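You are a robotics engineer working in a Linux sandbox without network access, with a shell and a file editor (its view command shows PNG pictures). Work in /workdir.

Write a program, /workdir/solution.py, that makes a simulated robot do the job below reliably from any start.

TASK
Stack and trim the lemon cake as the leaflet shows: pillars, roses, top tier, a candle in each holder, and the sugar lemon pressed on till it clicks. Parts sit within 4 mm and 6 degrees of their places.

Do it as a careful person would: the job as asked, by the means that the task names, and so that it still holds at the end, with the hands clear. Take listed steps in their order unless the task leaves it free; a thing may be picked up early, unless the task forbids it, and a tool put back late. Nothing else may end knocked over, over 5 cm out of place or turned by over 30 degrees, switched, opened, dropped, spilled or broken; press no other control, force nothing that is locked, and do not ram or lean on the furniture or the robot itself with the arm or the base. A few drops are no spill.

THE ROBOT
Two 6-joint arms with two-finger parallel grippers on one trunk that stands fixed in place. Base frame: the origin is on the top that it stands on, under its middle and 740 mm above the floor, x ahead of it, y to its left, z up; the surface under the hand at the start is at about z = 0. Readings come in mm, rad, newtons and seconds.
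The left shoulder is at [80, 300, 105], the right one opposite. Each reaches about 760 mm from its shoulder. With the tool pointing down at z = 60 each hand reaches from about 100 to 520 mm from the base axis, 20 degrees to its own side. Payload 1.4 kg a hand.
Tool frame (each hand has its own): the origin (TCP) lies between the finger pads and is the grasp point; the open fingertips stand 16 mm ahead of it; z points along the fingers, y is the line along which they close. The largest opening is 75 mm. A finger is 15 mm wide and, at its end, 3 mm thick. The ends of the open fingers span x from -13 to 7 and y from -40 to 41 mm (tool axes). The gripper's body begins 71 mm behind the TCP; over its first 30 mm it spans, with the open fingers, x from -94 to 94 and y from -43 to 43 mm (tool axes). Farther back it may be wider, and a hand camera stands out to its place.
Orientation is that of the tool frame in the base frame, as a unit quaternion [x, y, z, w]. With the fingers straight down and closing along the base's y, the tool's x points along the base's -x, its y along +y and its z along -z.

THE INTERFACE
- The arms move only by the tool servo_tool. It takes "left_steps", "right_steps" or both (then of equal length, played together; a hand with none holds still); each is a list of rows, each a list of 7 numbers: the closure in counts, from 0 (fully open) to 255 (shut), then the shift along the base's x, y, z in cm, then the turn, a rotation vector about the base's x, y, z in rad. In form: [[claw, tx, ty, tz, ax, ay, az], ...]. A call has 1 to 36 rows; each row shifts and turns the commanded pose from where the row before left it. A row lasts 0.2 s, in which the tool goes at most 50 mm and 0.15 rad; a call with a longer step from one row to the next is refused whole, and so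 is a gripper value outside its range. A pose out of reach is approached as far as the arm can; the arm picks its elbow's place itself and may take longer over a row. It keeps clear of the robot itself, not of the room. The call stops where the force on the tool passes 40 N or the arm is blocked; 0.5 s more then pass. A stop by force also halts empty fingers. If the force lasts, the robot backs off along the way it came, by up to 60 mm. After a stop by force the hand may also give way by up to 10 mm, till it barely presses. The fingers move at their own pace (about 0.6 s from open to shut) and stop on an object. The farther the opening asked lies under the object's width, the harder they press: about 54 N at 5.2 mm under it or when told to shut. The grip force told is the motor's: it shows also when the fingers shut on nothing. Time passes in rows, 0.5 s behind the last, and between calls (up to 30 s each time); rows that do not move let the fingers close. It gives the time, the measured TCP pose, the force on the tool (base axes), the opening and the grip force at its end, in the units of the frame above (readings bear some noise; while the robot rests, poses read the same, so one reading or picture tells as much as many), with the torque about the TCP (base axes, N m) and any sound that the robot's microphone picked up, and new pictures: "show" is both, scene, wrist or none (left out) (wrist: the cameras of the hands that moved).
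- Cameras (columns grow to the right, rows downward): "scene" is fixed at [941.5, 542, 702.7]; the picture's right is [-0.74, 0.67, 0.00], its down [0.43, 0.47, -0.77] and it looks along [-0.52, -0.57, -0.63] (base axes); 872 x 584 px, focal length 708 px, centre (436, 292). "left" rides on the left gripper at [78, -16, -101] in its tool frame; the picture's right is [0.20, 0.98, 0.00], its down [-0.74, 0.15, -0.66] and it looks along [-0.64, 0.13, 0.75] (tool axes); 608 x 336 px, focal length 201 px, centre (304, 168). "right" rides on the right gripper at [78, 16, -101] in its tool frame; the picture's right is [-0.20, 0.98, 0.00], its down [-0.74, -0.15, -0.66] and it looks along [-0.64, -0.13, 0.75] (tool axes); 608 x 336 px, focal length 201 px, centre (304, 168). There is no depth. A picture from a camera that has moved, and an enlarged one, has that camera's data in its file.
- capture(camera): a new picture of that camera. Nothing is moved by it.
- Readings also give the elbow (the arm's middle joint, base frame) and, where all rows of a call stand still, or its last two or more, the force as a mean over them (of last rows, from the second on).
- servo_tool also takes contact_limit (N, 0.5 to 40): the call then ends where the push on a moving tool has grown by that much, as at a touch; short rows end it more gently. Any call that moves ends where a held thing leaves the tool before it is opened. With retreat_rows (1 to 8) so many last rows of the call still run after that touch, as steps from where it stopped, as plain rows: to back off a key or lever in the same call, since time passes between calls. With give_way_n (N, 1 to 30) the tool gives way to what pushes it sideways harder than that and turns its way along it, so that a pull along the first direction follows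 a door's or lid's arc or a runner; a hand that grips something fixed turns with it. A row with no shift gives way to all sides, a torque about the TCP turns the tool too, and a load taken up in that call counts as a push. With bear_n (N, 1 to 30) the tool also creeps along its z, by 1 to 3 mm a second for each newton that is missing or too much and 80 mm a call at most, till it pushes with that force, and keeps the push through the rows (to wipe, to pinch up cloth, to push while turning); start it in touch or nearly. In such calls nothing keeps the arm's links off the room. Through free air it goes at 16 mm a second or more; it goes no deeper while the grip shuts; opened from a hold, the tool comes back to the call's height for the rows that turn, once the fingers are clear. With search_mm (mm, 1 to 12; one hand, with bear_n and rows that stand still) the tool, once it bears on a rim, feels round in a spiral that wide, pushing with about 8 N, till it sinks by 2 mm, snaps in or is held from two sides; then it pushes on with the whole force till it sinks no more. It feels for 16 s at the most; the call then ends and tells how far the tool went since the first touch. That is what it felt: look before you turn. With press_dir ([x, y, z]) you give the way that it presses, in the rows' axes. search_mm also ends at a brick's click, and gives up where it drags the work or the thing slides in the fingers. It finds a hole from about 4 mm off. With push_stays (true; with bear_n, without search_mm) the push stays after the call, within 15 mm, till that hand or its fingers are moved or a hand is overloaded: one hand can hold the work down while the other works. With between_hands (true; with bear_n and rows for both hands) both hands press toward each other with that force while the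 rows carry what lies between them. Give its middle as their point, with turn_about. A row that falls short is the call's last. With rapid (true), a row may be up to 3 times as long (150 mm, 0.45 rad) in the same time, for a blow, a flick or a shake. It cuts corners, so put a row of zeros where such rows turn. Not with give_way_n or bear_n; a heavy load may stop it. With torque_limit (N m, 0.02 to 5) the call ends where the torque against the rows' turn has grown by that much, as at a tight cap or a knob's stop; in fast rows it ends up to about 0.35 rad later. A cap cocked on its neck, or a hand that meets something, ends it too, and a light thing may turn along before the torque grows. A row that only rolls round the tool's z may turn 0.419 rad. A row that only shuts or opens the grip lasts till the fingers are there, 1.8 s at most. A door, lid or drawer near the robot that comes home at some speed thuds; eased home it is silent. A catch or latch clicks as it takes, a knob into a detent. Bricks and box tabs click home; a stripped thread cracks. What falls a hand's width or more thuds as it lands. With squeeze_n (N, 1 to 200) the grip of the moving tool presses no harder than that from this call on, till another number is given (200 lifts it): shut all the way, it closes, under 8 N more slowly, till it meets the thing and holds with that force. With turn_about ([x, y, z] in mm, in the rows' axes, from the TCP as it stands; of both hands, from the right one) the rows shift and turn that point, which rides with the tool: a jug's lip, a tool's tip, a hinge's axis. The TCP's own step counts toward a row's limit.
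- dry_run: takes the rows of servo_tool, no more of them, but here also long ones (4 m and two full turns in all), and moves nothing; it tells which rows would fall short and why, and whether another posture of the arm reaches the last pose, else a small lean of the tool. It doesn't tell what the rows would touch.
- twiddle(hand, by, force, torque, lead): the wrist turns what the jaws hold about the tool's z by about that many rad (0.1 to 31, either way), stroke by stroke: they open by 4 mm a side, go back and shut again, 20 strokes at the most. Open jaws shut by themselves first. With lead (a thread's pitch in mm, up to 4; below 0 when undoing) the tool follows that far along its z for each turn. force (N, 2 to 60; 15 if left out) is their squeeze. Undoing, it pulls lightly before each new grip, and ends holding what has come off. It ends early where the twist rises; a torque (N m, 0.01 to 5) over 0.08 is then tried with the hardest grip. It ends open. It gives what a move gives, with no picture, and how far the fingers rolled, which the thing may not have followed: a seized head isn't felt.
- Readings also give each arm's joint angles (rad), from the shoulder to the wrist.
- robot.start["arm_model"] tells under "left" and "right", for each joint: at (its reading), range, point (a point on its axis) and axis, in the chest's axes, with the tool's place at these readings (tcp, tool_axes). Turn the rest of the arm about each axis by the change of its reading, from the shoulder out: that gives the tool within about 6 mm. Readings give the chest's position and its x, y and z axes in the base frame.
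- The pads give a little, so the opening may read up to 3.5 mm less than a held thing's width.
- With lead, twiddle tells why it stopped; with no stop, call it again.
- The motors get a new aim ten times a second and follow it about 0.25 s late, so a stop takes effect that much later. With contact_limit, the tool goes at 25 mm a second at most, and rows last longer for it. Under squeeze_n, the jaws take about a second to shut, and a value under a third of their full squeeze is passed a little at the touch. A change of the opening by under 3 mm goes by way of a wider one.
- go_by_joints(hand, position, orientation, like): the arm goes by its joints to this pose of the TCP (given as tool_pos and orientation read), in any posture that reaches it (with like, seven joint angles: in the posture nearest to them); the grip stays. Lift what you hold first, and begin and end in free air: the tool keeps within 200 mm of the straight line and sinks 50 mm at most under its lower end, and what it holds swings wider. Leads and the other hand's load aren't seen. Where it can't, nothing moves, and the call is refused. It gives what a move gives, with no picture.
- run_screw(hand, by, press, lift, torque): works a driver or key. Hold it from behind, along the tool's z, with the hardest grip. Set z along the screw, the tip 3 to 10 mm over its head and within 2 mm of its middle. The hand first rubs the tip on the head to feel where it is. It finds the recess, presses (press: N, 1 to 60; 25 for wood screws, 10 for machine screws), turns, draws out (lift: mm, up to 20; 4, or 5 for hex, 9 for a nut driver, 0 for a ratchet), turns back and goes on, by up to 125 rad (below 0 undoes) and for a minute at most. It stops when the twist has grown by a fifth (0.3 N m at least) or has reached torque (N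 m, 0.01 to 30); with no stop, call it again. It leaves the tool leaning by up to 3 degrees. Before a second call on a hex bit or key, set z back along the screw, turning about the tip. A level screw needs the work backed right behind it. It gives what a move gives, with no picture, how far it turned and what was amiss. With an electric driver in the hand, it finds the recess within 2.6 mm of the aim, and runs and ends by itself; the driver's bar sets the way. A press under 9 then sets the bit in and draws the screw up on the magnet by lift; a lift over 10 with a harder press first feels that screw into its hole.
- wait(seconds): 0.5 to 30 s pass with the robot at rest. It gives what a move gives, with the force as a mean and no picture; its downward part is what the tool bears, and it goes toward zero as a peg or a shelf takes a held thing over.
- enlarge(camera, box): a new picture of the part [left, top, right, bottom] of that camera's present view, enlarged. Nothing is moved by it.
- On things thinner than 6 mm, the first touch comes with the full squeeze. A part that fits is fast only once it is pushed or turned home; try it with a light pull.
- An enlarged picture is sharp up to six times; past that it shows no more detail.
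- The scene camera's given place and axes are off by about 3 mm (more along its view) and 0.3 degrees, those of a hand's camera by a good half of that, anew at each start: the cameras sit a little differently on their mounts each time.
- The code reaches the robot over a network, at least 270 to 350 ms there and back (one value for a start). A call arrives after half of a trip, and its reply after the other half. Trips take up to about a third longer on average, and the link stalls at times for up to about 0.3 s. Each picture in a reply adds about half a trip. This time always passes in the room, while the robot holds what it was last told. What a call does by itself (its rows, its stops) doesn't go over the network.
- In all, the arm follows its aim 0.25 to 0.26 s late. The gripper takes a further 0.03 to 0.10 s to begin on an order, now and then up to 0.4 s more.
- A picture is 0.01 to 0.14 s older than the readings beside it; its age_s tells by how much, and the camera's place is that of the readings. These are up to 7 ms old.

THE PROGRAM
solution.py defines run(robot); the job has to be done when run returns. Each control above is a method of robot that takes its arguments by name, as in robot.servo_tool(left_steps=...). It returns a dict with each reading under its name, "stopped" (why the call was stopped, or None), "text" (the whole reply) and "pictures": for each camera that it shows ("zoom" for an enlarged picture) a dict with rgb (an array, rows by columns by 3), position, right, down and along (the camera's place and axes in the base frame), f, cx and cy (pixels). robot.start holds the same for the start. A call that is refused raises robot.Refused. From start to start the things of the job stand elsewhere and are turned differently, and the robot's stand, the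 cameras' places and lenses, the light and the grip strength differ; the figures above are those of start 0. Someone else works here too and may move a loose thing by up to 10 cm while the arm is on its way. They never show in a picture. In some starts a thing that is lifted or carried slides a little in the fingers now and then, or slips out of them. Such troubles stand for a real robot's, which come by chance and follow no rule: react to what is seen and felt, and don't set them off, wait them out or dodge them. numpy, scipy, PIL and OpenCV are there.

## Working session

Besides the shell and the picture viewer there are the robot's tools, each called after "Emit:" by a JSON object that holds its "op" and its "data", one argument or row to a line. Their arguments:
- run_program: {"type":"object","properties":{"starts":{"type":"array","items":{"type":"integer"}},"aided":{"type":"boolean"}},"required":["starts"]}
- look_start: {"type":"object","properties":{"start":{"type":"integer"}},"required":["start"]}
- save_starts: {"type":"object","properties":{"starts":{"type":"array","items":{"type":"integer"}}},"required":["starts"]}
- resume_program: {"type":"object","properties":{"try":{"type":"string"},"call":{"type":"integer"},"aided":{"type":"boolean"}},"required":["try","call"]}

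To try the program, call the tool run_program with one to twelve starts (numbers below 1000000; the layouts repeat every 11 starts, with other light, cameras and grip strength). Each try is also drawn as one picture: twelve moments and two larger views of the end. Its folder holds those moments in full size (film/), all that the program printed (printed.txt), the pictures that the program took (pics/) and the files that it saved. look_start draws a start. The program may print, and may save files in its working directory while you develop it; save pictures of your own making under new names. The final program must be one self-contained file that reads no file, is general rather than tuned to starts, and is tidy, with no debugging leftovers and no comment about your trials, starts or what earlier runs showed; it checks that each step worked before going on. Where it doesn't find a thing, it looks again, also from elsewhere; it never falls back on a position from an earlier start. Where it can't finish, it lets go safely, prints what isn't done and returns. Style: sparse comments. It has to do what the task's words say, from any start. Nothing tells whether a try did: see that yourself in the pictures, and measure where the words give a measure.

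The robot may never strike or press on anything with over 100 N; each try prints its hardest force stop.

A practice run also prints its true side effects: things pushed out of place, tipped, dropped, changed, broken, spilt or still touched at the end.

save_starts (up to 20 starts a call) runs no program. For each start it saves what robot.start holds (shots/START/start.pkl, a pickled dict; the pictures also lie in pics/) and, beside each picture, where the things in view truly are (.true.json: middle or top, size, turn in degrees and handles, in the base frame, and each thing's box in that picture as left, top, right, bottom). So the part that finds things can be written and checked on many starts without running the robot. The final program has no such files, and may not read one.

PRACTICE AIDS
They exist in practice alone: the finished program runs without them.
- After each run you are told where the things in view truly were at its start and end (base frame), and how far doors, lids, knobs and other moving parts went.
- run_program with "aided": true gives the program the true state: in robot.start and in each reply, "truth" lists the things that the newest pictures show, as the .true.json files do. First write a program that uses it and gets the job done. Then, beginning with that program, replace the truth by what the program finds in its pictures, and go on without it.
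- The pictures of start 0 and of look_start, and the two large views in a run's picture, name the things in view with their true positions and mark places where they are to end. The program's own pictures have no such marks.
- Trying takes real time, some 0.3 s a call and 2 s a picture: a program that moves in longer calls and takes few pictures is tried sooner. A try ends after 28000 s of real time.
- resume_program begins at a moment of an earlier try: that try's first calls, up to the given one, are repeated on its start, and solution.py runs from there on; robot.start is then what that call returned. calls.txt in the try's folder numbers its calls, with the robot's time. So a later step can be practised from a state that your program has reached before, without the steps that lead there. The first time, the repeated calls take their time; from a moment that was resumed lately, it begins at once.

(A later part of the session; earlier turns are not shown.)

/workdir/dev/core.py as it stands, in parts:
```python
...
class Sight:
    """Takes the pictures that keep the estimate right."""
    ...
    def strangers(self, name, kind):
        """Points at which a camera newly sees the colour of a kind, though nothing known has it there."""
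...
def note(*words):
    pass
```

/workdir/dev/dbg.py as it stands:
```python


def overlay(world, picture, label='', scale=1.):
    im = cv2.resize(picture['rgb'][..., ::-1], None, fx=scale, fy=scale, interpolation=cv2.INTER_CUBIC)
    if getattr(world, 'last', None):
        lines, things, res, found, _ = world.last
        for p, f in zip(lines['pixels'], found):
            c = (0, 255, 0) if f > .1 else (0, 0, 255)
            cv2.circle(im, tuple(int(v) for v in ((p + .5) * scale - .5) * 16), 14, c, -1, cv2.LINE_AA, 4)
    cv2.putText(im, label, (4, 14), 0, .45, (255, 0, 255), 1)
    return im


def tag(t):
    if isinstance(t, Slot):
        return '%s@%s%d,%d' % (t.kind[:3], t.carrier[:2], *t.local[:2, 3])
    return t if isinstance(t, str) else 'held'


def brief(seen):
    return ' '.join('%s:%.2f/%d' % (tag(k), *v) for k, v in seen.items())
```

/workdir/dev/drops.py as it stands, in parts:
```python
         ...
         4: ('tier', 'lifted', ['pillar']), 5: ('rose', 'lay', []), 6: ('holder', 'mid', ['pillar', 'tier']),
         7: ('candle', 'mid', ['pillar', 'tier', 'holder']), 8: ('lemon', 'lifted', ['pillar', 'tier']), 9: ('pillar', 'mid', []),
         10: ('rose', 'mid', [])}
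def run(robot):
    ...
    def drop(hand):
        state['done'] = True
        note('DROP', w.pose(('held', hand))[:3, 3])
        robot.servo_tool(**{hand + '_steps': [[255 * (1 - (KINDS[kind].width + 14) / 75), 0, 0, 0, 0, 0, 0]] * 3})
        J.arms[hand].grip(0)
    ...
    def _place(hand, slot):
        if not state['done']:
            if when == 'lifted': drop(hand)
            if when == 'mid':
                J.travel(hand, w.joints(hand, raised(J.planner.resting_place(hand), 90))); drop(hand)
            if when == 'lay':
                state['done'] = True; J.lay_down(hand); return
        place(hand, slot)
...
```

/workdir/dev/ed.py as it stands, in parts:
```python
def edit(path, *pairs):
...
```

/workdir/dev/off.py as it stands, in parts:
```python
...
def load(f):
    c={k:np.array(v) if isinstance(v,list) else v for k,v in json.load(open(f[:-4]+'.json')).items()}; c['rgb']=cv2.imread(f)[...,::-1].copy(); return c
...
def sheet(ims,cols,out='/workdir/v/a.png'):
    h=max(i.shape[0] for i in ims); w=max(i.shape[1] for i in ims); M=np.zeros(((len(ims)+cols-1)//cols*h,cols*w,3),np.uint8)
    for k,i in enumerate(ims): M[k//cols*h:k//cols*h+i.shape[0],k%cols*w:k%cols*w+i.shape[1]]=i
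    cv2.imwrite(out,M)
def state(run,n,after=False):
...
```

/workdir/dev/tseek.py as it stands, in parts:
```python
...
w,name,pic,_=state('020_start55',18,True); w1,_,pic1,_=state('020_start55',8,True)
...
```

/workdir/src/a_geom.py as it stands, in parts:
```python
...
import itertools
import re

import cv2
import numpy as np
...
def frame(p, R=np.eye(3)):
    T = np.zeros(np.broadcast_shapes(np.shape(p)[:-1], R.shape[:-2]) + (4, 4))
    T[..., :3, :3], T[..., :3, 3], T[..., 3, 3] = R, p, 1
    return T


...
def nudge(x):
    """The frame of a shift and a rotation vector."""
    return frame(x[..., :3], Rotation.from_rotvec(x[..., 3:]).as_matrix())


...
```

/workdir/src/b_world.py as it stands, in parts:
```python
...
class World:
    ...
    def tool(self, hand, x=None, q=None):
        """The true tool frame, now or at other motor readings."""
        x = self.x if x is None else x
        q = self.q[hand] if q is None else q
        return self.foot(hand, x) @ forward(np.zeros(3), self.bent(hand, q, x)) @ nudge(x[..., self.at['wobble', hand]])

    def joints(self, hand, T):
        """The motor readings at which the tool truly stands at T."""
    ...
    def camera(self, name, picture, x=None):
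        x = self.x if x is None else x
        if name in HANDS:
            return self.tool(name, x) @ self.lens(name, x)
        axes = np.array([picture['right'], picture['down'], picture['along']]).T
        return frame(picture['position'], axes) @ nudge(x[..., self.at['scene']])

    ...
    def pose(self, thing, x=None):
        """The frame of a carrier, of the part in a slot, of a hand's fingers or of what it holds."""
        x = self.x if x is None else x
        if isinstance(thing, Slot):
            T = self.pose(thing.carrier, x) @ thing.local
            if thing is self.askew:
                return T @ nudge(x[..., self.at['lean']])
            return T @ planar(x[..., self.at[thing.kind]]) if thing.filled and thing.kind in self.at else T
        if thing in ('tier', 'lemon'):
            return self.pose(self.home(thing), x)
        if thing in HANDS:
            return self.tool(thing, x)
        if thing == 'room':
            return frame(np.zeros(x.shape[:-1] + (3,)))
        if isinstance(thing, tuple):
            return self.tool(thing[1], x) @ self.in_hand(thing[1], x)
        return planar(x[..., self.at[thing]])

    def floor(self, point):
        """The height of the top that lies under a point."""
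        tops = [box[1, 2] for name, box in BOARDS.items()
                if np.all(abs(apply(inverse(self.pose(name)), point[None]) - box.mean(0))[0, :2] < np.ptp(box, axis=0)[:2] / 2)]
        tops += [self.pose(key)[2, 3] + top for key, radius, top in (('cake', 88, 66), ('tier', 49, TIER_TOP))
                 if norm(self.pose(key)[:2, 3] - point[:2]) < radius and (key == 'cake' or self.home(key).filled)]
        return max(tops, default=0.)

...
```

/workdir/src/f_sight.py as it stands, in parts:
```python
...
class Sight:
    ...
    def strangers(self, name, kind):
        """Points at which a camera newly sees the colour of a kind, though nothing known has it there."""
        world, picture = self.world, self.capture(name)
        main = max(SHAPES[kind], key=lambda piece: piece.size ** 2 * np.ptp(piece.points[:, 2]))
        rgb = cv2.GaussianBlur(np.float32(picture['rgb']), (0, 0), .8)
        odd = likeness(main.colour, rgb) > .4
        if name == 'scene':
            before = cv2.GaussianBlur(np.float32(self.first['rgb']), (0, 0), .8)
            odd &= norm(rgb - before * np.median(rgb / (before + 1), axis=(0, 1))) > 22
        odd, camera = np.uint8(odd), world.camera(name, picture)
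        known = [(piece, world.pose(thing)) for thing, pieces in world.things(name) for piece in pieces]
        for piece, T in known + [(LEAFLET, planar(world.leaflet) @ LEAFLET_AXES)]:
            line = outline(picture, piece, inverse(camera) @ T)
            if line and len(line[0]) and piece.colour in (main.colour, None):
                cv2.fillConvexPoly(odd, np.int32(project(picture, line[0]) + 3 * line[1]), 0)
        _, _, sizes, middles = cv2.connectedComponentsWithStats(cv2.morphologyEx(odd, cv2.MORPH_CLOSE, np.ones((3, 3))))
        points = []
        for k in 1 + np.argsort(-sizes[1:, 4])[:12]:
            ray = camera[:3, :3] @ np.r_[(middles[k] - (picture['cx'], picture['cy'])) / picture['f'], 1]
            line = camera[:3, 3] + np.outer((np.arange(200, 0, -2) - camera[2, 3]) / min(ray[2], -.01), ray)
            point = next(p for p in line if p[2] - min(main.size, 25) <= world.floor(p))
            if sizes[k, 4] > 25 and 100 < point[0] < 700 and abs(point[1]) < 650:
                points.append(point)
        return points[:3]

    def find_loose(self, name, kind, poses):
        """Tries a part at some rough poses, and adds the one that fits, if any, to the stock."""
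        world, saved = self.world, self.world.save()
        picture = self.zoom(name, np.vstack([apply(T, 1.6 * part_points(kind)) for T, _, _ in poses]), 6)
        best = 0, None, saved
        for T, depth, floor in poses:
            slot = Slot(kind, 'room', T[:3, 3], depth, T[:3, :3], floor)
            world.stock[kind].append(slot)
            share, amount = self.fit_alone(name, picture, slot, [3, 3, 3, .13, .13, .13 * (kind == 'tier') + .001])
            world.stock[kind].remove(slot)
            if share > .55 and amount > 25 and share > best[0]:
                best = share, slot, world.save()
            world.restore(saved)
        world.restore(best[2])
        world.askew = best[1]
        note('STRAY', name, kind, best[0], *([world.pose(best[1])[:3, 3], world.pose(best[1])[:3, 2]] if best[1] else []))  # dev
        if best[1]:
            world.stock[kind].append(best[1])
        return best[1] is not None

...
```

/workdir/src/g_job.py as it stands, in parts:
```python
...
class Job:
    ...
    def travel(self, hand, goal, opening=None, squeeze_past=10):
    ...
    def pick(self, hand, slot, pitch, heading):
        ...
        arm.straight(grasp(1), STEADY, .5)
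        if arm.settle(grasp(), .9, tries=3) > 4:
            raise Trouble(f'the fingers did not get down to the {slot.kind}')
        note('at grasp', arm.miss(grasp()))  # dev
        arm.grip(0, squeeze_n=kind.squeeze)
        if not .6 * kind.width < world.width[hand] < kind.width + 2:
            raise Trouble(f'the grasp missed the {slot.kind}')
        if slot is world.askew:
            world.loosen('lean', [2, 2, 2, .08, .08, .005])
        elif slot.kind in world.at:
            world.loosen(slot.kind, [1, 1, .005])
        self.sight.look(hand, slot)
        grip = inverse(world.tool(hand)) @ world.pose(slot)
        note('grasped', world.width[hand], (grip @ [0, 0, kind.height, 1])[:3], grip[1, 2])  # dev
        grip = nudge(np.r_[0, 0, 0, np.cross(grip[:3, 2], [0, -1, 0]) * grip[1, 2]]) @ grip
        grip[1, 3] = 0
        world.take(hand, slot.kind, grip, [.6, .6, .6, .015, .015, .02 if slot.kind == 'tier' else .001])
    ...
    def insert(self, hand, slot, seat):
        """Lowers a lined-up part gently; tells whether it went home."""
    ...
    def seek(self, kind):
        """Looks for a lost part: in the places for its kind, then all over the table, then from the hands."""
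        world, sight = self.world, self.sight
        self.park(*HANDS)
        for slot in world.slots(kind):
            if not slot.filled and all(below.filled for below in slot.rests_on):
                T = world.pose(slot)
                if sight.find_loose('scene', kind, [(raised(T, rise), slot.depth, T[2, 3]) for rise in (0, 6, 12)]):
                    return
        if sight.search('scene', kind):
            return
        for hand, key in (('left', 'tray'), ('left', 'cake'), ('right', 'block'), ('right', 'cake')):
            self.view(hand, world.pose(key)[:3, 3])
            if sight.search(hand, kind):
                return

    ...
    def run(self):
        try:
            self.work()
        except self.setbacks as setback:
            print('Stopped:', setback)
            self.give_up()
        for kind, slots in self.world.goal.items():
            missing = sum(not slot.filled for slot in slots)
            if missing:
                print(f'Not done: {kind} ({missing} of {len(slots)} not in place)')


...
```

```bash
cd /workdir; for n in 0 1 2 3 4 5 6 7 8 9 10; do echo "== $n"; sed -n '/DROP\|SCENARIO.*lay/,$p' runs/025_start$n/log.txt | grep -E "DROP|STRAY|TROUBLE|ROUTE|REPLY|grasped|home|SLID|Error" | cut -c1-170; done
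```

```text
== 0
  34    60 DROP [ 438.69 -219.17   96.67]
  36    64 TROUBLE the pillar slipped out of the fingers
  50    85 STRAY scene pillar 0.98 [ 437.18 -217.22   38.19] [0.01 0.01 1.  ]
  50    85 ROUTE pillar right 0.48 45.00 pil@ro435,-220 pil@ca-28,28
  60   100 grasped 18.90 [ 7.34  4.46 -2.95] 0.12
  65   109 SLID [[ -0.39   0.09 -10.31]
  66   109 TROUBLE the pillar slid in the fingers
  83   130 home 0.63
== 1
  33    65 DROP [463.72 301.04  72.39]
  35    70 TROUBLE the rose slipped out of the fingers
  49    91 STRAY scene rose 0.94 [466.87 301.95  28.51] [-0.07 -0.03  1.  ]
  49    91 ROUTE rose left 0.07 25.00 ros@ro464,301 ros@ca-34,60
  58   105 grasped 22.30 [-0.17  0.17  8.08] -0.02
  72   126 home 1.64
== 2
  36    76 DROP [337.81 108.56 114.47]
  38    82 TROUBLE the rose slipped out of the fingers
  53   108 STRAY scene rose 0
  54   108 STRAY scene rose 0
  55   108 STRAY scene rose 0
  56   108 STRAY scene rose 0.89 [337.63 109.05  65.73] [-0.09  0.07  0.99]
  56   108 ROUTE rose left 1.49 20.00 ros@ro337,109 ros@ca-34,60
  64   125 grasped 22.10 [-0.73  0.85  7.71] 0.01
  78   143 home 0.37
== 3
  31    59 DROP [ 433.13 -267.4    44.99]
  40    75 SLID [[-0.2  -0.82 -3.65]
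  41    75 TROUBLE the pillar slid in the fingers
  65   103 home 0.53
== 4
 154   249 DROP [ 466.48 -394.42   84.49]
 156   252 TROUBLE the tier slipped out of the fingers
 170   272 STRAY scene tier 1.00 [ 455.82 -394.01   43.99] [-0.  0.  1.]
 170   272 ROUTE tier right 0.89 40.00 tie@ro454,-395 tie@ca0,0
 178   283 grasped 13.20 [-0.56  0.1   6.19] 0.00
 185   294 SLID [[ 2.1  -5.47 -2.32]
 186   294 TROUBLE the tier slid in the fingers
 208   323 home -0.76
== 5
  23    42 ROUTE rose left 0.54 45.00 ros@tr70,-25 ros@ca35,60
  34    64 grasped 22.10 [-0.26  0.04  7.93] 0.00
  43    86 STRAY scene rose 0
  44    86 STRAY scene rose 0
  45    86 STRAY scene rose 0
  46    86 STRAY scene rose 0
  47    86 STRAY scene rose 0
  48    86 STRAY scene rose 0
  49    86 STRAY scene rose 0
  51    86 STRAY scene rose 0.86 [224.17 367.19   8.8 ] [0.83 0.33 0.45]
  51    86 ROUTE rose left 5.78 55.00 ros@ro224,367 ros@ca35,60
  61   110 grasped 21.60 [-0.28  0.09  6.76] 0.00
  73   130 home -1.83
== 6
 174   302 DROP [231.34 371.56  93.12]
 176   306 TROUBLE the holder slipped out of the fingers
 190   326 STRAY scene holder 0
 191   326 STRAY scene holder 0
 192   326 STRAY scene holder 0
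 193   326 STRAY scene holder 0
 194   326 STRAY scene holder 0
 196   326 STRAY scene holder 1.00 [295.81 322.77   8.87] [ 0.24 -0.97 -0.01]
 196   326 ROUTE holder left 23.09 70.00 hol@ro296,323 hol@ti0,34
 204   351 grasped 15.10 [-0.34 -0.13  8.78] 0.00
 226   383 home 0.82
== 7
 210   338 DROP [250.43 298.68  89.12]
 212   341 TROUBLE the candle slipped out of the fingers
 226   363 STRAY scene candle 0
 227   363 STRAY scene candle 0
 229   363 STRAY scene candle 0.91 [248.5  313.71  -1.66] [ 0.98 -0.14  0.11]
 229   363 ROUTE candle left 20.07 60.00 can@ro252,321 can@ti0,34
 232   374 TROUBLE the place of the candle is not seen where it should be
 246   397 STRAY scene candle 0
 247   397 STRAY scene candle 0
 249   397 STRAY scene candle 0.94 [250.08 313.89  -0.2 ] [ 0.99 -0.1   0.08]
 249   397 ROUTE candle left 20.29 65.00 can@ro251,317 can@ti0,34
 259   418 TROUBLE the fingers did not get down to the candle
 274   443 STRAY scene candle 0
 275   443 STRAY scene candle 0
 277   443 STRAY scene candle 0.94 [306.63 322.61  -3.02] [-1.   -0.02  0.01]
 277   443 ROUTE candle left inf 0.00 can@ro307,328 can@ti0,34
 277   443 ROUTE candle left 3.02 60.00 can@tr82,128 can@ti0,34
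 288   465 grasped 6.70 [1.02 0.59 7.65] 0.00
 306   490 home -0.22
== 8
 184   289 DROP [ 519.08 -308.53   76.14]
 186   293 TROUBLE the lemon slipped out of the fingers
 200   314 STRAY scene lemon 1.00 [ 519.56 -308.05   37.4 ] [-0.02  0.01  1.  ]
 200   314 ROUTE lemon right 0.03 40.00 lem@ro520,-308 lem@ti0,0
 209   327 grasped 26.80 [0.09 0.06 3.53] 0.01
 223   346   REPLY None heard: snap
 226   349 home -0.18
== 9
  33    66 DROP [ 206.42 -360.73  101.1 ]
  35    70 TROUBLE the pillar slipped out of the fingers
  49    92 STRAY scene pillar 0
  50    92 STRAY scene pillar 0
  51    92 STRAY scene pillar 0
  52    92 STRAY scene pillar 0
  53    92 STRAY scene pillar 0
  55    92 STRAY scene pillar 0
  56    92 STRAY scene pillar 0
  57    92 STRAY scene pillar 0
== 10
  34    73 DROP [240.56 299.76 104.09]
  35    74   REPLY None heard: thud
  36    77 TROUBLE the rose slipped out of the fingers
  50   100 STRAY scene rose 0
  51   100 STRAY scene rose 0
  52   100 STRAY scene rose 0
  53   100 STRAY scene rose 0
  54   100 STRAY scene rose 0
  55   100 STRAY scene rose 0
  56   100 STRAY scene rose 0
```

```bash
cd /workdir; ls runs/025_start9/pics | tail -12; tail -30 runs/025_start9/calls.txt | cut -c1-120 | tail -12; cd dev; python - <<'EOF'
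from off import *
fs=sorted(glob.glob('/workdir/runs/025_start9/pics/*.png'))[-7:]
print(fs)
sheet([cv2.resize(cv2.imread(f),(600,400)) for f in fs[-6:]],3)
EOF
```

```text
064_zoom.json
064_zoom.png
065_scene.json
065_scene.png
066_zoom.json
066_zoom.png
067_zoom.json
067_zoom.png
068_zoom.json
068_zoom.png
072_left.json
072_left.png
48 91.5 s servo_tool
49 91.9 s enlarge
50 93.0 s enlarge
51 93.9 s enlarge
52 94.9 s enlarge
53 95.9 s enlarge
54 96.9 s capture
55 97.6 s enlarge
56 100.5 s enlarge
57 103.4 s enlarge
58 109.2 s servo_tool
59 109.6 s capture
['/workdir/runs/025_start9/pics/063_zoom.png', '/workdir/runs/025_start9/pics/064_zoom.png', '/workdir/runs/025_start9/pics/065_scene.png', '/workdir/runs/025_start9/pics/066_zoom.png', '/workdir/runs/025_start9/pics/067_zoom.png', '/workdir/runs/025_start9/pics/068_zoom.png', '/workdir/runs/025_start9/pics/072_left.png']
```

View /workdir/v/a.png

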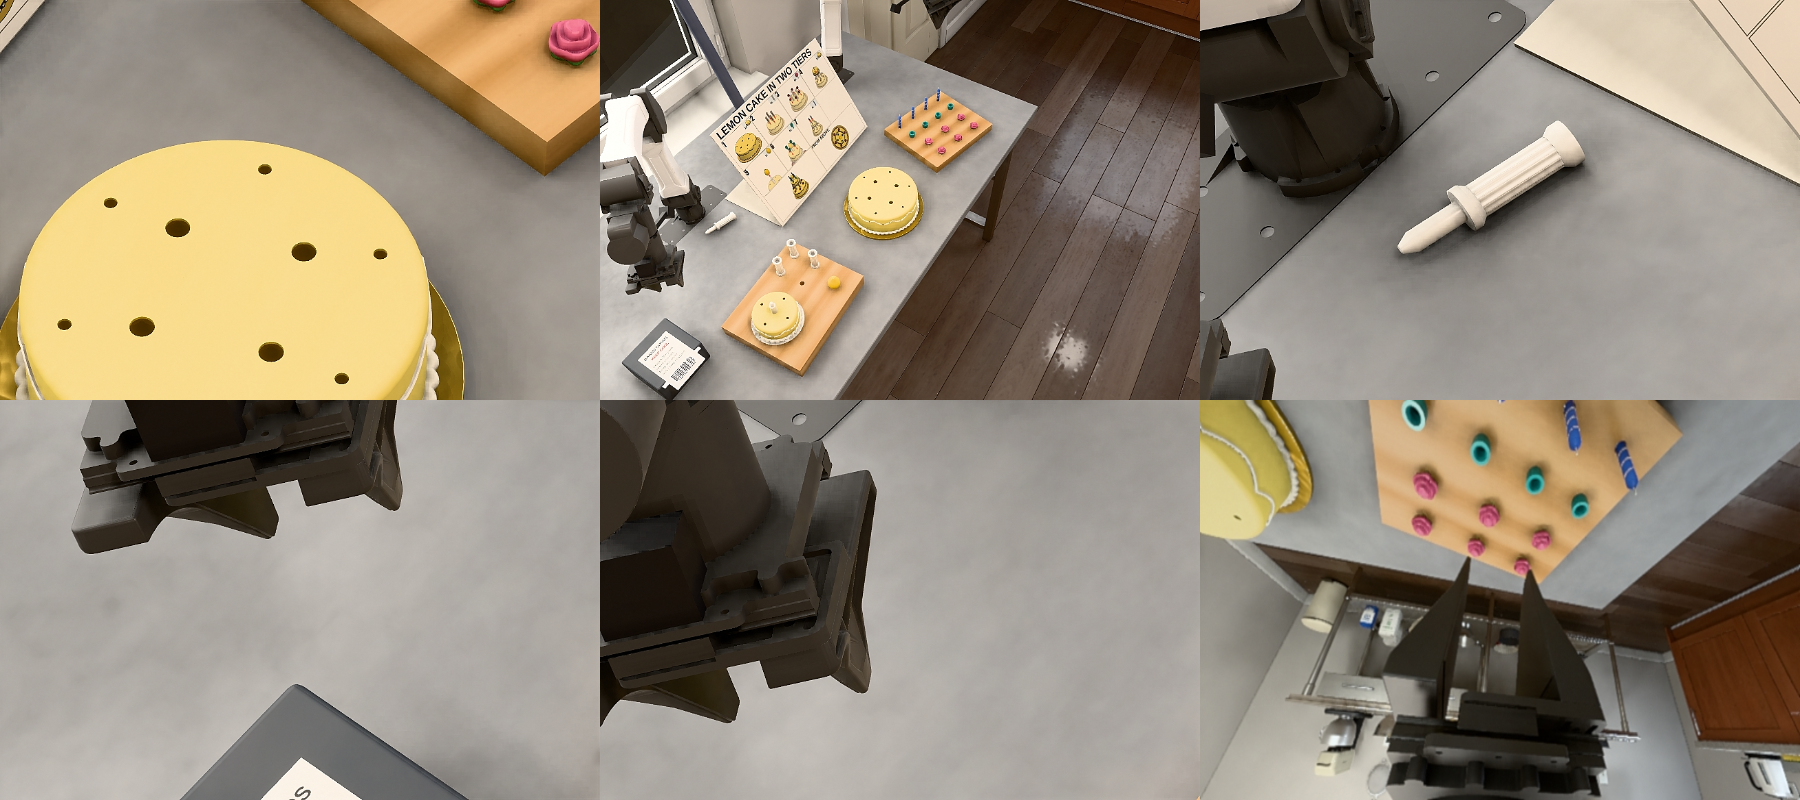

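```bash
cd /workdir; cat > /tmp/e4.py <<'EOF'
import sys; sys.path.insert(0,'dev')
from ed import edit
edit('src/b_world.py',
("                return T @ nudge(x[..., self.at['lean']])\n",
"""                lean = nudge(x[..., self.at['lean']])
                return frame((T + lean)[..., :3, 3], lean[..., :3, :3] @ T[..., :3, :3])
"""))
edit('src/f_sight.py',
("[3, 3, 3, .13, .13, .13 * (kind == 'tier') + .001]","[4, 4, 1.5, .08, .08, .15]"),
(("            line = camera[:3, 3] + np.outer(","        return points[:3]"),
"""            if sizes[k, 4] > 25 and ray[2] < 0:
                line = camera[:3, 3] + np.outer((np.arange(200, -1, -1) - camera[2, 3]) / ray[2], ray)
                point = next(p for p in line if p[2] - min(main.size, 25) <= world.floor(p))
                if 100 < point[0] < 700 and abs(point[1]) < 650:
                    points.append(point)
"""))
edit('src/g_job.py',
("[2, 2, 2, .08, .08, .005]","[1, 1, .5, .02, .02, .05]"),
("for rise in (0, 6, 12)]","for rise in (0, 4, 8, 12)]"),
("""        except self.setbacks as setback:
            print('Stopped:', setback)
""","""        except Exception as error:
            note(traceback.format_exc())  # dev
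            print('Stopped:', error)
"""))
edit('src/a_geom.py',("import re\n","import re\nimport traceback  # dev\n"))
edit('dev/drops.py',("9: ('pillar', 'mid', [])","9: ('pillar', 'side', [])"),("10: ('rose', 'mid', [])","10: ('rose', 'side', [])"),
("            if when == 'lay':","""            if when == 'side':
                J.travel(hand, w.joints(hand, frame([-45, 25 if kind == 'pillar' else 0, 0]) @ w.tool(hand))); drop(hand)
            if when == 'lay':"""))
EOF
python /tmp/e4.py; bash dev/mk.sh dev/drops.py; cd dev; python tseek.py 2>&1 | grep STRAY | cut -c1-150
```

```text
STRAY scene rose 0.6551724137931034 [508.75 182.36  33.41] [0.63 0.67 0.4 ]
STRAY scene rose 0.6739130434782609 [509.74 184.73  25.06] [ 0.   -0.03  1.  ]
STRAY scene candle 0.8072289156626506 [311.51 153.84  28.66] [0.83 0.55 0.09]
STRAY scene candle 0.7843137254901961 [358.2  186.24  11.61] [0.08 0.02 1.  ]
STRAY scene holder 0
STRAY scene holder 0
STRAY scene lemon 0.8888888888888888 [ 508.57 -241.71   36.05] [-0.02  0.02  1.  ]
STRAY scene lemon 0.875 [ 509.77 -240.05   37.04] [-0.03  0.01  1.  ]
STRAY scene tier 0.812807881773399 [ 463.42 -386.65   42.13] [-0.01  0.01  1.  ]
STRAY scene tier 0.8480392156862745 [ 467.02 -380.52   45.25] [-0.01  0.01  1.  ]
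```

Emit:
{"op": "run_program", "data": {
  "starts": [0,4,7,9,10,16]
}}

```text
start 0: the program ran to its end; ended at 126 s after 76 calls; force stops 0; side effects: none; picture: runs/026_start0/film.png
truly, at the start (base frame, mm): bottom cake tier middle [467.0, -14.0, 33.0], turned 82.0 degrees; cake pillar middle [444.0, -275.0, 49.0], turned 97.0 degrees; cake pillar middle [438.0, -220.0, 49.0], turned 97.0 degrees; cake pillar middle [385.0, -282.0, 49.0], turned 97.0 degrees; cake pillar middle [378.0, -228.0, 49.0], turned 97.0 degrees; sugar rose middle [509.0, 185.0, 25.0], turned 85.0 degrees; sugar rose middle [515.0, 255.0, 25.0], turned 85.0 degrees; sugar rose middle [521.0, 325.0, 25.0], turned 85.0 degrees; sugar rose middle [460.0, 190.0, 25.0], turned 85.0 degrees; sugar rose middle [465.0, 259.0, 25.0], turned 85.0 degrees; sugar rose middle [471.0, 329.0, 25.0], turned 85.0 degrees; top cake tier middle [467.0, -378.0, 82.0], turned 97.0 degrees; candle holder middle [406.0, 182.0, 22.0], turned 85.0 degrees; cake candle middle [356.0, 186.0, 38.0], turned 85.0 degrees; candle holder middle [410.0, 236.0, 22.0], turned 85.0 degrees; cake candle middle [361.0, 241.0, 38.0], turned 85.0 degrees
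truly, at the end (base frame, mm): bottom cake tier middle [467.0, -14.0, 33.0], turned 82.0 degrees; cake pillar middle [444.0, -275.0, 49.0], turned 97.0 degrees; cake pillar middle [435.0, -38.0, 79.0], turned 158.0 degrees; cake pillar middle [385.0, -282.0, 49.0], turned 97.0 degrees; cake pillar middle [378.0, -228.0, 49.0], turned 97.0 degrees; sugar rose middle [509.0, 185.0, 25.0], turned 85.0 degrees; sugar rose middle [515.0, 255.0, 25.0], turned 85.0 degrees; sugar rose middle [521.0, 325.0, 25.0], turned 85.0 degrees; sugar rose middle [460.0, 190.0, 25.0], turned 85.0 degrees; sugar rose middle [465.0, 259.0, 25.0], turned 85.0 degrees; sugar rose middle [471.0, 329.0, 25.0], turned 85.0 degrees; top cake tier middle [467.0, -378.0, 82.0], turned 97.0 degrees; candle holder middle [406.0, 182.0, 22.0], turned 85.0 degrees; cake candle middle [356.0, 186.0, 38.0], turned 85.0 degrees; candle holder middle [410.0, 236.0, 22.0], turned 85.0 degrees; cake candle middle [361.0, 241.0, 38.0], turned 85.0 degrees
pillar lifted filled True lost False strays 0
real 233 s

start 4: the program ran to its end; ended at 319 s after 199 calls; force stops 0; side effects: none; picture: runs/026_start4/film.png
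truly, at the start (base frame, mm): bottom cake tier middle [489.0, -43.0, 33.0], turned 73.0 degrees; cake pillar middle [427.0, -294.0, 49.0], turned 101.0 degrees; cake pillar middle [417.0, -240.0, 49.0], turned 101.0 degrees; cake pillar middle [368.0, -306.0, 49.0], turned 101.0 degrees; cake pillar middle [358.0, -252.0, 49.0], turned 101.0 degrees; sugar rose middle [539.0, 196.0, 25.0], turned 101.0 degrees; sugar rose middle [526.0, 265.0, 25.0], turned 101.0 degrees; sugar rose middle [513.0, 334.0, 25.0], turned 101.0 degrees; sugar rose middle [490.0, 187.0, 25.0], turned 101.0 degrees; sugar rose middle [477.0, 256.0, 25.0], turned 101.0 degrees; sugar rose middle [464.0, 325.0, 25.0], turned 101.0 degrees; top cake tier middle [456.0, -396.0, 82.0], turned 101.0 degrees; candle holder middle [440.0, 165.0, 22.0], turned 101.0 degrees; cake candle middle [391.0, 156.0, 38.0], turned 101.0 degrees; candle holder middle [430.0, 219.0, 22.0], turned 101.0 degrees; cake candle middle [380.0, 210.0, 38.0], turned 101.0 degrees
truly, at the end (base frame, mm): bottom cake tier middle [489.0, -43.0, 33.0], turned 73.0 degrees; cake pillar middle [525.0, -24.0, 79.0], turned -131.0 degrees; cake pillar middle [508.0, -78.0, 79.0], turned 97.0 degrees; cake pillar middle [454.0, -61.0, 79.0], turned -167.0 degrees; sugar rose middle [539.0, 196.0, 25.0], turned 101.0 degrees; sugar rose middle [526.0, 265.0, 25.0], turned 101.0 degrees; sugar rose middle [513.0, 334.0, 25.0], turned 101.0 degrees; sugar rose middle [490.0, 187.0, 25.0], turned 101.0 degrees; sugar rose middle [477.0, 256.0, 25.0], turned 101.0 degrees; sugar rose middle [464.0, 325.0, 25.0], turned 101.0 degrees; top cake tier middle [490.0, -42.0, 159.0], turned -107.0 degrees; candle holder middle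 [440.0, 165.0, 22.0], turned 101.0 degrees; cake candle middle [391.0, 156.0, 38.0], turned 101.0 degrees; candle holder middle [430.0, 219.0, 22.0], turned 101.0 degrees; cake candle middle [380.0, 210.0, 38.0], turned 101.0 degrees; candle holder middle [420.0, 273.0, 22.0], turned 101.0 degrees
tier lifted filled True lost False strays 0
real 573 s

start 7: the program ran to its end; ended at 426 s after 264 calls; force stops 0; side effects: none; picture: runs/026_start7/film.png
truly, at the start (base frame, mm): bottom cake tier middle [491.0, -42.0, 33.0], turned 97.0 degrees; cake pillar middle [457.0, -304.0, 49.0], turned 117.0 degrees; cake pillar middle [431.0, -255.0, 49.0], turned 117.0 degrees; cake pillar middle [403.0, -332.0, 49.0], turned 117.0 degrees; cake pillar middle [378.0, -283.0, 49.0], turned 117.0 degrees; sugar rose middle [549.0, 169.0, 25.0], turned 99.0 degrees; sugar rose middle [538.0, 238.0, 25.0], turned 99.0 degrees; sugar rose middle [527.0, 307.0, 25.0], turned 99.0 degrees; sugar rose middle [499.0, 161.0, 25.0], turned 99.0 degrees; sugar rose middle [488.0, 230.0, 25.0], turned 99.0 degrees; sugar rose middle [477.0, 299.0, 25.0], turned 99.0 degrees; top cake tier middle [513.0, -393.0, 82.0], turned 117.0 degrees; candle holder middle [449.0, 140.0, 22.0], turned 99.0 degrees; cake candle middle [399.0, 133.0, 38.0], turned 99.0 degrees; candle holder middle [440.0, 195.0, 22.0], turned 99.0 degrees; cake candle middle [391.0, 187.0, 38.0], turned 99.0 degrees
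truly, at the end (base frame, mm): bottom cake tier middle [491.0, -42.0, 33.0], turned 97.0 degrees; cake pillar middle [516.0, -10.0, 79.0], turned 157.0 degrees; cake pillar middle [524.0, -66.0, 79.0], turned 137.0 degrees; cake pillar middle [467.0, -73.0, 79.0], turned 82.0 degrees; sugar rose middle [549.0, 169.0, 25.0], turned 99.0 degrees; sugar rose middle [538.0, 238.0, 25.0], turned 99.0 degrees; sugar rose middle [527.0, 307.0, 25.0], turned 99.0 degrees; sugar rose middle [499.0, 161.0, 25.0], turned 99.0 degrees; sugar rose middle [488.0, 230.0, 25.0], turned 99.0 degrees; sugar rose middle [478.0, 299.0, 25.0], turned 99.0 degrees; top cake tier middle [492.0, -41.0, 159.0], turned -173.0 degrees; candle holder middle [449.0, 140.0, 22.0], turned 99.0 degrees; cake candle middle [399.0, 133.0, 38.0], turned 99.0 degrees; candle holder middle [440.0, 195.0, 22.0], turned 99.0 degrees; cake candle middle [391.0, 187.0, 38.0], turned 99.0 degrees; candle holder middle [432.0, 249.0, 22.0], turned 99.0 degrees
candle mid filled True lost False strays 1
real 774 s

start 9: the program ran to its end; ended at 204 s after 107 calls; force stops 0; side effects: none; picture: runs/026_start9/film.png
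truly, at the start (base frame, mm): bottom cake tier middle [475.0, -15.0, 33.0], turned 108.0 degrees; cake pillar middle [452.0, -324.0, 49.0], turned 94.0 degrees; cake pillar middle [449.0, -269.0, 49.0], turned 94.0 degrees; cake pillar middle [392.0, -328.0, 49.0], turned 94.0 degrees; cake pillar middle [389.0, -273.0, 49.0], turned 94.0 degrees; sugar rose middle [517.0, 220.0, 25.0], turned 77.0 degrees; sugar rose middle [532.0, 288.0, 25.0], turned 77.0 degrees; sugar rose middle [548.0, 357.0, 25.0], turned 77.0 degrees; sugar rose middle [468.0, 231.0, 25.0], turned 77.0 degrees; sugar rose middle [484.0, 300.0, 25.0], turned 77.0 degrees; sugar rose middle [499.0, 368.0, 25.0], turned 77.0 degrees; top cake tier middle [469.0, -428.0, 82.0], turned 94.0 degrees; candle holder middle [414.0, 231.0, 22.0], turned 77.0 degrees; cake candle middle [365.0, 242.0, 38.0], turned 77.0 degrees; candle holder middle [426.0, 285.0, 22.0], turned 77.0 degrees; cake candle middle [377.0, 296.0, 38.0], turned 77.0 degrees
truly, at the end (base frame, mm): bottom cake tier middle [475.0, -15.0, 33.0], turned 108.0 degrees; cake pillar middle [465.0, -311.0, 47.0], turned -141.0 degrees; cake pillar middle [440.0, 3.0, 79.0], turned 80.0 degrees; cake pillar middle [392.0, -328.0, 49.0], turned 94.0 degrees; cake pillar middle [389.0, -273.0, 49.0], turned 94.0 degrees; sugar rose middle [517.0, 220.0, 25.0], turned 77.0 degrees; sugar rose middle [532.0, 288.0, 25.0], turned 77.0 degrees; sugar rose middle [548.0, 357.0, 25.0], turned 77.0 degrees; sugar rose middle [468.0, 231.0, 25.0], turned 77.0 degrees; sugar rose middle [484.0, 300.0, 25.0], turned 77.0 degrees; sugar rose middle [499.0, 368.0, 25.0], turned 77.0 degrees; top cake tier middle [469.0, -428.0, 82.0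], turned 94.0 degrees; candle holder middle [414.0, 231.0, 22.0], turned 77.0 degrees; cake candle middle [365.0, 242.0, 38.0], turned 77.0 degrees; candle holder middle [426.0, 285.0, 22.0], turned 77.0 degrees; cake candle middle [377.0, 296.0, 38.0], turned 77.0 degrees
pillar side filled True lost True strays 0
real 368 s

start 10: the program ran to its end; ended at 167 s after 91 calls; force stops 0; side effects: none; picture: runs/026_start10/film.png
truly, at the start (base frame, mm): bottom cake tier middle [408.0, 66.0, 33.0], turned 86.0 degrees; cake pillar middle [420.0, -182.0, 49.0], turned 98.0 degrees; cake pillar middle [413.0, -127.0, 49.0], turned 98.0 degrees; cake pillar middle [361.0, -189.0, 49.0], turned 98.0 degrees; cake pillar middle [354.0, -135.0, 49.0], turned 98.0 degrees; sugar rose middle [534.0, 266.0, 25.0], turned 86.0 degrees; sugar rose middle [539.0, 335.0, 25.0], turned 86.0 degrees; sugar rose middle [544.0, 405.0, 25.0], turned 86.0 degrees; sugar rose middle [484.0, 269.0, 25.0], turned 86.0 degrees; sugar rose middle [489.0, 339.0, 25.0], turned 86.0 degrees; sugar rose middle [494.0, 409.0, 25.0], turned 86.0 degrees; top cake tier middle [444.0, -284.0, 82.0], turned 98.0 degrees; candle holder middle [430.0, 261.0, 22.0], turned 86.0 degrees; cake candle middle [380.0, 265.0, 38.0], turned 86.0 degrees; candle holder middle [434.0, 316.0, 22.0], turned 86.0 degrees; cake candle middle [384.0, 320.0, 38.0], turned 86.0 degrees
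truly, at the end (base frame, mm): bottom cake tier middle [408.0, 66.0, 33.0], turned 86.0 degrees; cake pillar middle [420.0, -182.0, 49.0], turned 98.0 degrees; cake pillar middle [413.0, -127.0, 49.0], turned 98.0 degrees; cake pillar middle [361.0, -189.0, 49.0], turned 98.0 degrees; cake pillar middle [354.0, -135.0, 49.0], turned 98.0 degrees; sugar rose middle [534.0, 266.0, 25.0], turned 86.0 degrees; sugar rose middle [350.0, 104.0, 66.0], turned 15.0 degrees; sugar rose middle [544.0, 405.0, 25.0], turned 86.0 degrees; sugar rose middle [484.0, 269.0, 25.0], turned 86.0 degrees; sugar rose middle [489.0, 339.0, 25.0], turned 86.0 degrees; sugar rose middle [398.0, 381.0, 43.0], turned 178.0 degrees; top cake tier middle [444.0, -284.0, 82.0], turned 98.0 degrees; candle holder middle [430.0, 261.0, 22.0], turned 86.0 degrees; cake candle middle [380.0, 265.0, 38.0], turned 86.0 degrees; candle holder middle [434.0, 316.0, 22.0], turned 86.0 degrees; cake candle middle [384.0, 320.0, 38.0], turned 86.0 degrees
rose side filled True lost False strays 1
real 307 s

start 16: the program ran to its end; ended at 157 s after 94 calls; force stops 0; side effects: none; picture: runs/026_start16/film.png
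truly, at the start (base frame, mm): bottom cake tier middle [487.0, -89.0, 33.0], turned 75.0 degrees; cake pillar middle [461.0, -340.0, 49.0], turned 92.0 degrees; cake pillar middle [459.0, -285.0, 49.0], turned 92.0 degrees; cake pillar middle [401.0, -343.0, 49.0], turned 92.0 degrees; cake pillar middle [399.0, -288.0, 49.0], turned 92.0 degrees; sugar rose middle [517.0, 211.0, 25.0], turned 77.0 degrees; sugar rose middle [532.0, 279.0, 25.0], turned 77.0 degrees; sugar rose middle [548.0, 347.0, 25.0], turned 77.0 degrees; sugar rose middle [468.0, 222.0, 25.0], turned 77.0 degrees; sugar rose middle [484.0, 290.0, 25.0], turned 77.0 degrees; sugar rose middle [499.0, 358.0, 25.0], turned 77.0 degrees; top cake tier middle [475.0, -445.0, 82.0], turned 92.0 degrees; candle holder middle [414.0, 221.0, 22.0], turned 77.0 degrees; cake candle middle [365.0, 232.0, 38.0], turned 77.0 degrees; candle holder middle [426.0, 275.0, 22.0], turned 77.0 degrees; cake candle middle [377.0, 286.0, 38.0], turned 77.0 degrees
truly, at the end (base frame, mm): bottom cake tier middle [488.0, -89.0, 33.0], turned 75.0 degrees; cake pillar middle [461.0, -340.0, 49.0], turned 92.0 degrees; cake pillar middle [459.0, -285.0, 49.0], turned 92.0 degrees; cake pillar middle [401.0, -343.0, 49.0], turned 92.0 degrees; cake pillar middle [399.0, -288.0, 49.0], turned 92.0 degrees; sugar rose middle [517.0, 211.0, 25.0], turned 77.0 degrees; sugar rose middle [532.0, 279.0, 25.0], turned 77.0 degrees; sugar rose middle [438.0, -40.0, 66.0], turned 33.0 degrees; sugar rose middle [468.0, 222.0, 25.0], turned 77.0 degrees; sugar rose middle [484.0, 290.0, 25.0], turned 77.0 degrees; sugar rose middle [499.0, 358.0, 25.0], turned 77.0 degrees; top cake tier middle [475.0, -445.0, 82.0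], turned 92.0 degrees; candle holder middle [414.0, 221.0, 22.0], turned 77.0 degrees; cake candle middle [365.0, 232.0, 38.0], turned 77.0 degrees; candle holder middle [426.0, 275.0, 22.0], turned 77.0 degrees; cake candle middle [377.0, 286.0, 38.0], turned 77.0 degrees
rose lay filled True lost False strays 0
real 283 s
```

```bash
cd /workdir; for n in 4 7 9 10 16; do echo "== $n"; sed -n '/DROP\|SCENARIO.*lay/,$p' runs/026_start$n/log.txt | grep -E "DROP|STRAY|TROUBLE|ROUTE|REPLY|grasped|home|SLID|Error" | grep -v "STRAY [a-z]* [a-z]* 0$" | cut -c1-170; done; cd dev; python - <<'EOF'
from off import *
ims=[]
for n in (9,10,7):
    fs=sorted(glob.glob(f'/workdir/runs/026_start{n}/pics/*_scene.png'))
    im=cv2.imread(fs[-1]); ims.append(im)
sheet(ims[:2],2)
EOF
```

```text
== 4
 151   243 DROP [ 466.01 -392.76   82.35]
 153   246 TROUBLE the tier slipped out of the fingers
 167   266 STRAY scene tier 1.00 [ 454.75 -393.96   43.45] [0. 0. 1.]
 167   266 ROUTE tier right 1.09 45.00 tie@ro455,-395 tie@ca0,0
 177   279 grasped 13.40 [ 0.03 -0.37  7.07] 0.00
 194   306 home -0.41
== 7
 219   349 DROP [190.16 353.43  95.31]
 221   352 TROUBLE the candle slipped out of the fingers
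 238   374 STRAY scene candle 0.96 [234.05 371.24   4.47] [-0.92 -0.4   0.01]
 238   374 ROUTE candle left inf 0.00 can@ro232,368 can@ti0,34
 238   374 ROUTE candle left 2.99 60.00 can@tr82,128 can@ti0,34
 247   393 grasped 7.10 [0.12 0.13 6.92] 0.00
 259   413 home 0.88
== 9
  34    64 DROP [ 407.75 -298.74   98.08]
  36    68 TROUBLE the pillar slipped out of the fingers
  76   146 ROUTE pillar right 0.51 45.00 pil@bl27,-30 pil@ca28,28
  86   168 grasped 19.50 [1.1  0.96 4.1 ] -0.00
  93   181 SLID [[ 1.76 -0.9  -1.57]
 102   192 home 0.54
== 10
  34    72 DROP [451.91 409.64  74.55]
  36    76 TROUBLE the rose slipped out of the fingers
  58    98 STRAY scene rose 0.79 [398.07 379.33  37.21] [ 0.94  0.32 -0.12]
  58    98 ROUTE rose left inf 0.00 ros@ro403,381 ros@ca35,60
  58    98 ROUTE rose left 0.12 25.00 ros@tr0,-25 ros@ca35,60
  66   131 grasped 22.30 [-1.08  0.24  7.36] 0.00
  86   156 home -0.07
== 16
  21    38 ROUTE rose left 0.58 45.00 ros@tr70,-25 ros@ca35,60
  35    62 grasped 22.10 [-1.06  0.28  8.35] 0.00
  52    84 STRAY scene rose 0.96 [226.77 366.73   8.72] [0.84 0.34 0.41]
  52    84 ROUTE rose left 6.54 55.00 ros@ro228,366 ros@ca35,60
  62   109 grasped 21.50 [0.65 0.07 6.68] 0.00
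  78   133 home -3.01
  89   146 home -1.69
```

View /workdir/v/a.png

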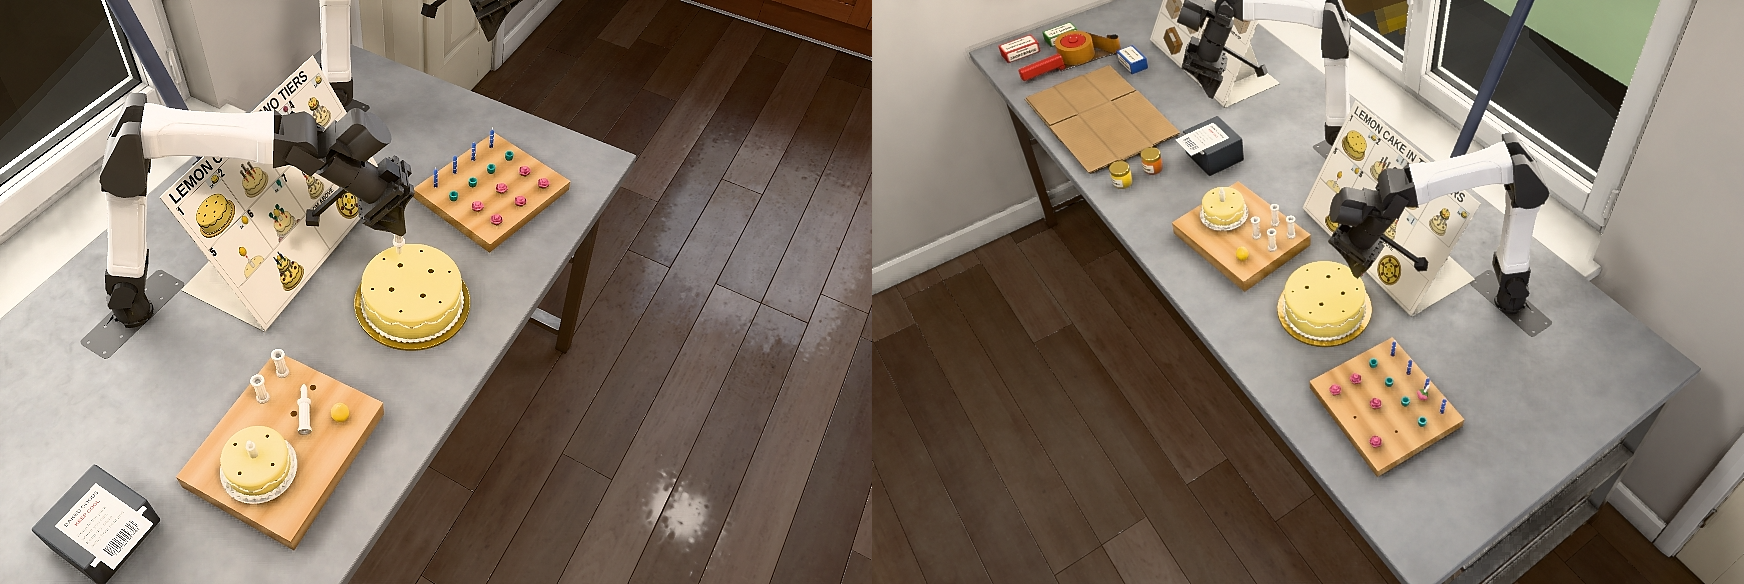

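```bash
cd /workdir; sed -n '/DROP/,$p' runs/026_start9/log.txt | grep -v "obs" | head -40 | cut -c1-120; sed -n 50,66p runs/026_start9/calls.txt; ls runs/026_start9/pics/*.png | xargs -n1 basename | tr '\n' ' '; grep "obs" runs/026_start9/log.txt | awk '$1>=55 && $1<=62' | awk '{print $1}' | uniq -c;  grep "obs" runs/026_start9/log.txt | awk '$1>=55 && $1<=62' | sed -n '1,6p'
```

```text
  34    64 DROP [ 407.75 -298.74   98.08]
  36    68 TROUBLE the pillar slipped out of the fingers
  37    70 travel right 0.00
  39    74 leaflet [280.     3.9    0.05] 0.87
  39    74 check cake 1.00/65 tray 0.76/246 block 0.99/140 tier 1.00/78 lemon 1.00/20
  42    74 travel right 0.00
  44    80 leaflet [280.     3.9    0.05] 0.87
  44    80 check cake 1.00/65 tray 0.78/246 block 1.00/139 tier 1.00/78 lemon 1.00/20
  45    80 bearings right block [  0.85 237.  ]
  45    80 travel right 0.00
  47    85 leaflet [280.     4.     0.05] 0.69
  47    85 check cake 1.00/65 tray 0.77/246 block 0.99/139 tier 0.99/78 lemon 1.00/20
  48    85 bearings right cake [  0.99 148.  ]
  48    85 travel right 0.00
  50    91 STRAY scene pillar 0
  51    91 STRAY scene pillar 0
  52    91 STRAY scene pillar 0
  53    91 STRAY scene pillar 0
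  54    91 STRAY scene pillar 0
  56    91 STRAY scene pillar 0
  57    91 STRAY scene pillar 0
  58    91 STRAY scene pillar 0
  58    91 travel left 0.00
  61   110 STRAY left pillar 0
  62   110 STRAY left pillar 0
  63   110 STRAY left pillar 0
  63   110 travel left 0.00
  65   124 travel left 0.00
  66   129 travel right 0.00
  69   133 STRAY right pillar 0
  70   133 STRAY right pillar 0
  71   133 STRAY right pillar 0
  71   133 travel right 0.00
  74   146 STRAY right pillar 0
  75   146 STRAY right pillar 0
  76   146 STRAY right pillar 0
  76   146 ROUTE pillar right 0.51 45.00 pil@bl27,-30 pil@ca28,28
  76   146 travel right 0.00
  78   159 leaflet [280.     3.9    0.05] 0.86
  78   159 check cake 1.00/65 tray 0.77/246 block 0.99/105 tier 1.00/78 lemon 1.00/20
50 91.9 s enlarge
51 93.1 s enlarge
52 94.3 s enlarge
53 95.4 s enlarge
54 96.5 s enlarge
55 97.7 s capture
56 98.4 s enlarge
57 102.1 s enlarge
58 104.8 s enlarge
59 110.3 s servo_tool
60 110.6 s capture
61 111.4 s enlarge
62 114.3 s enlarge
63 117.7 s enlarge
64 124.0 s servo_tool
65 124.4 s capture
66 129.1 s servo_tool
000_left.png 000_right.png 000_scene.png 004_scene.png 005_zoom.png 006_zoom.png 007_zoom.png 009_zoom.png 010_zoom.png 013_scene.png 014_zoom.png 016_scene.png 017_zoom.png 021_scene.png 022_zoom.png 024_scene.png 025_zoom.png 028_scene.png 029_zoom.png 031_zoom.png 037_zoom.png 048_scene.png 049_zoom.png 050_zoom.png 051_zoom.png 054_scene.png 055_zoom.png 057_scene.png 058_zoom.png 061_zoom.png 062_zoom.png 063_zoom.png 064_zoom.png 065_zoom.png 067_scene.png 068_zoom.png 069_zoom.png 070_zoom.png 073_left.png 075_zoom.png 076_zoom.png 077_zoom.png 081_left.png 085_right.png 086_zoom.png 087_zoom.png 088_zoom.png 091_right.png 092_zoom.png 093_zoom.png 095_zoom.png 098_scene.png 099_zoom.png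 101_zoom.png 107_zoom.png 112_scene.png 113_zoom.png 115_zoom.png 116_zoom.png 120_zoom.png 125_zoom.png 131_zoom.png      21 56
     21 57
     21 58
     21 61
     21 62
  56    91   obs 46 scene 1.5
  56    91   obs 47 scene 1.2
  56    91   obs 48 scene 1.3
  56    91   obs 49 scene 2.7
  56    91   obs 50 scene 1.5
  56    91   obs 51 scene 1.1
```

```bash
cd /workdir/dev; python - <<'EOF'
from off import *
import core
core.note=lambda *w: print(*[tag(x) if isinstance(x,Slot) else x for x in w])
w,name,pic,_=state('026_start9',46)
d='/workdir/runs/026_start9/pics/'
wide=load(d+'067_scene.png')
class R:
    start={'pictures':{'scene':wide}}
    def capture(s,camera): return {'pictures':{'scene':wide}}
S=Sight(R(),w); S.first=load(d+'004_scene.png')
print(S.strangers('scene','pillar'))
sheet([cv2.imread(d+f) for f in ('067_scene.png','068_zoom.png','069_zoom.png','070_zoom.png')],2)
EOF
```

```text
[array([ 467.89, -317.13,   44.  ]), array([ 206.73, -518.79,    7.  ]), array([ 190.5, -431.6,    7. ])]
```

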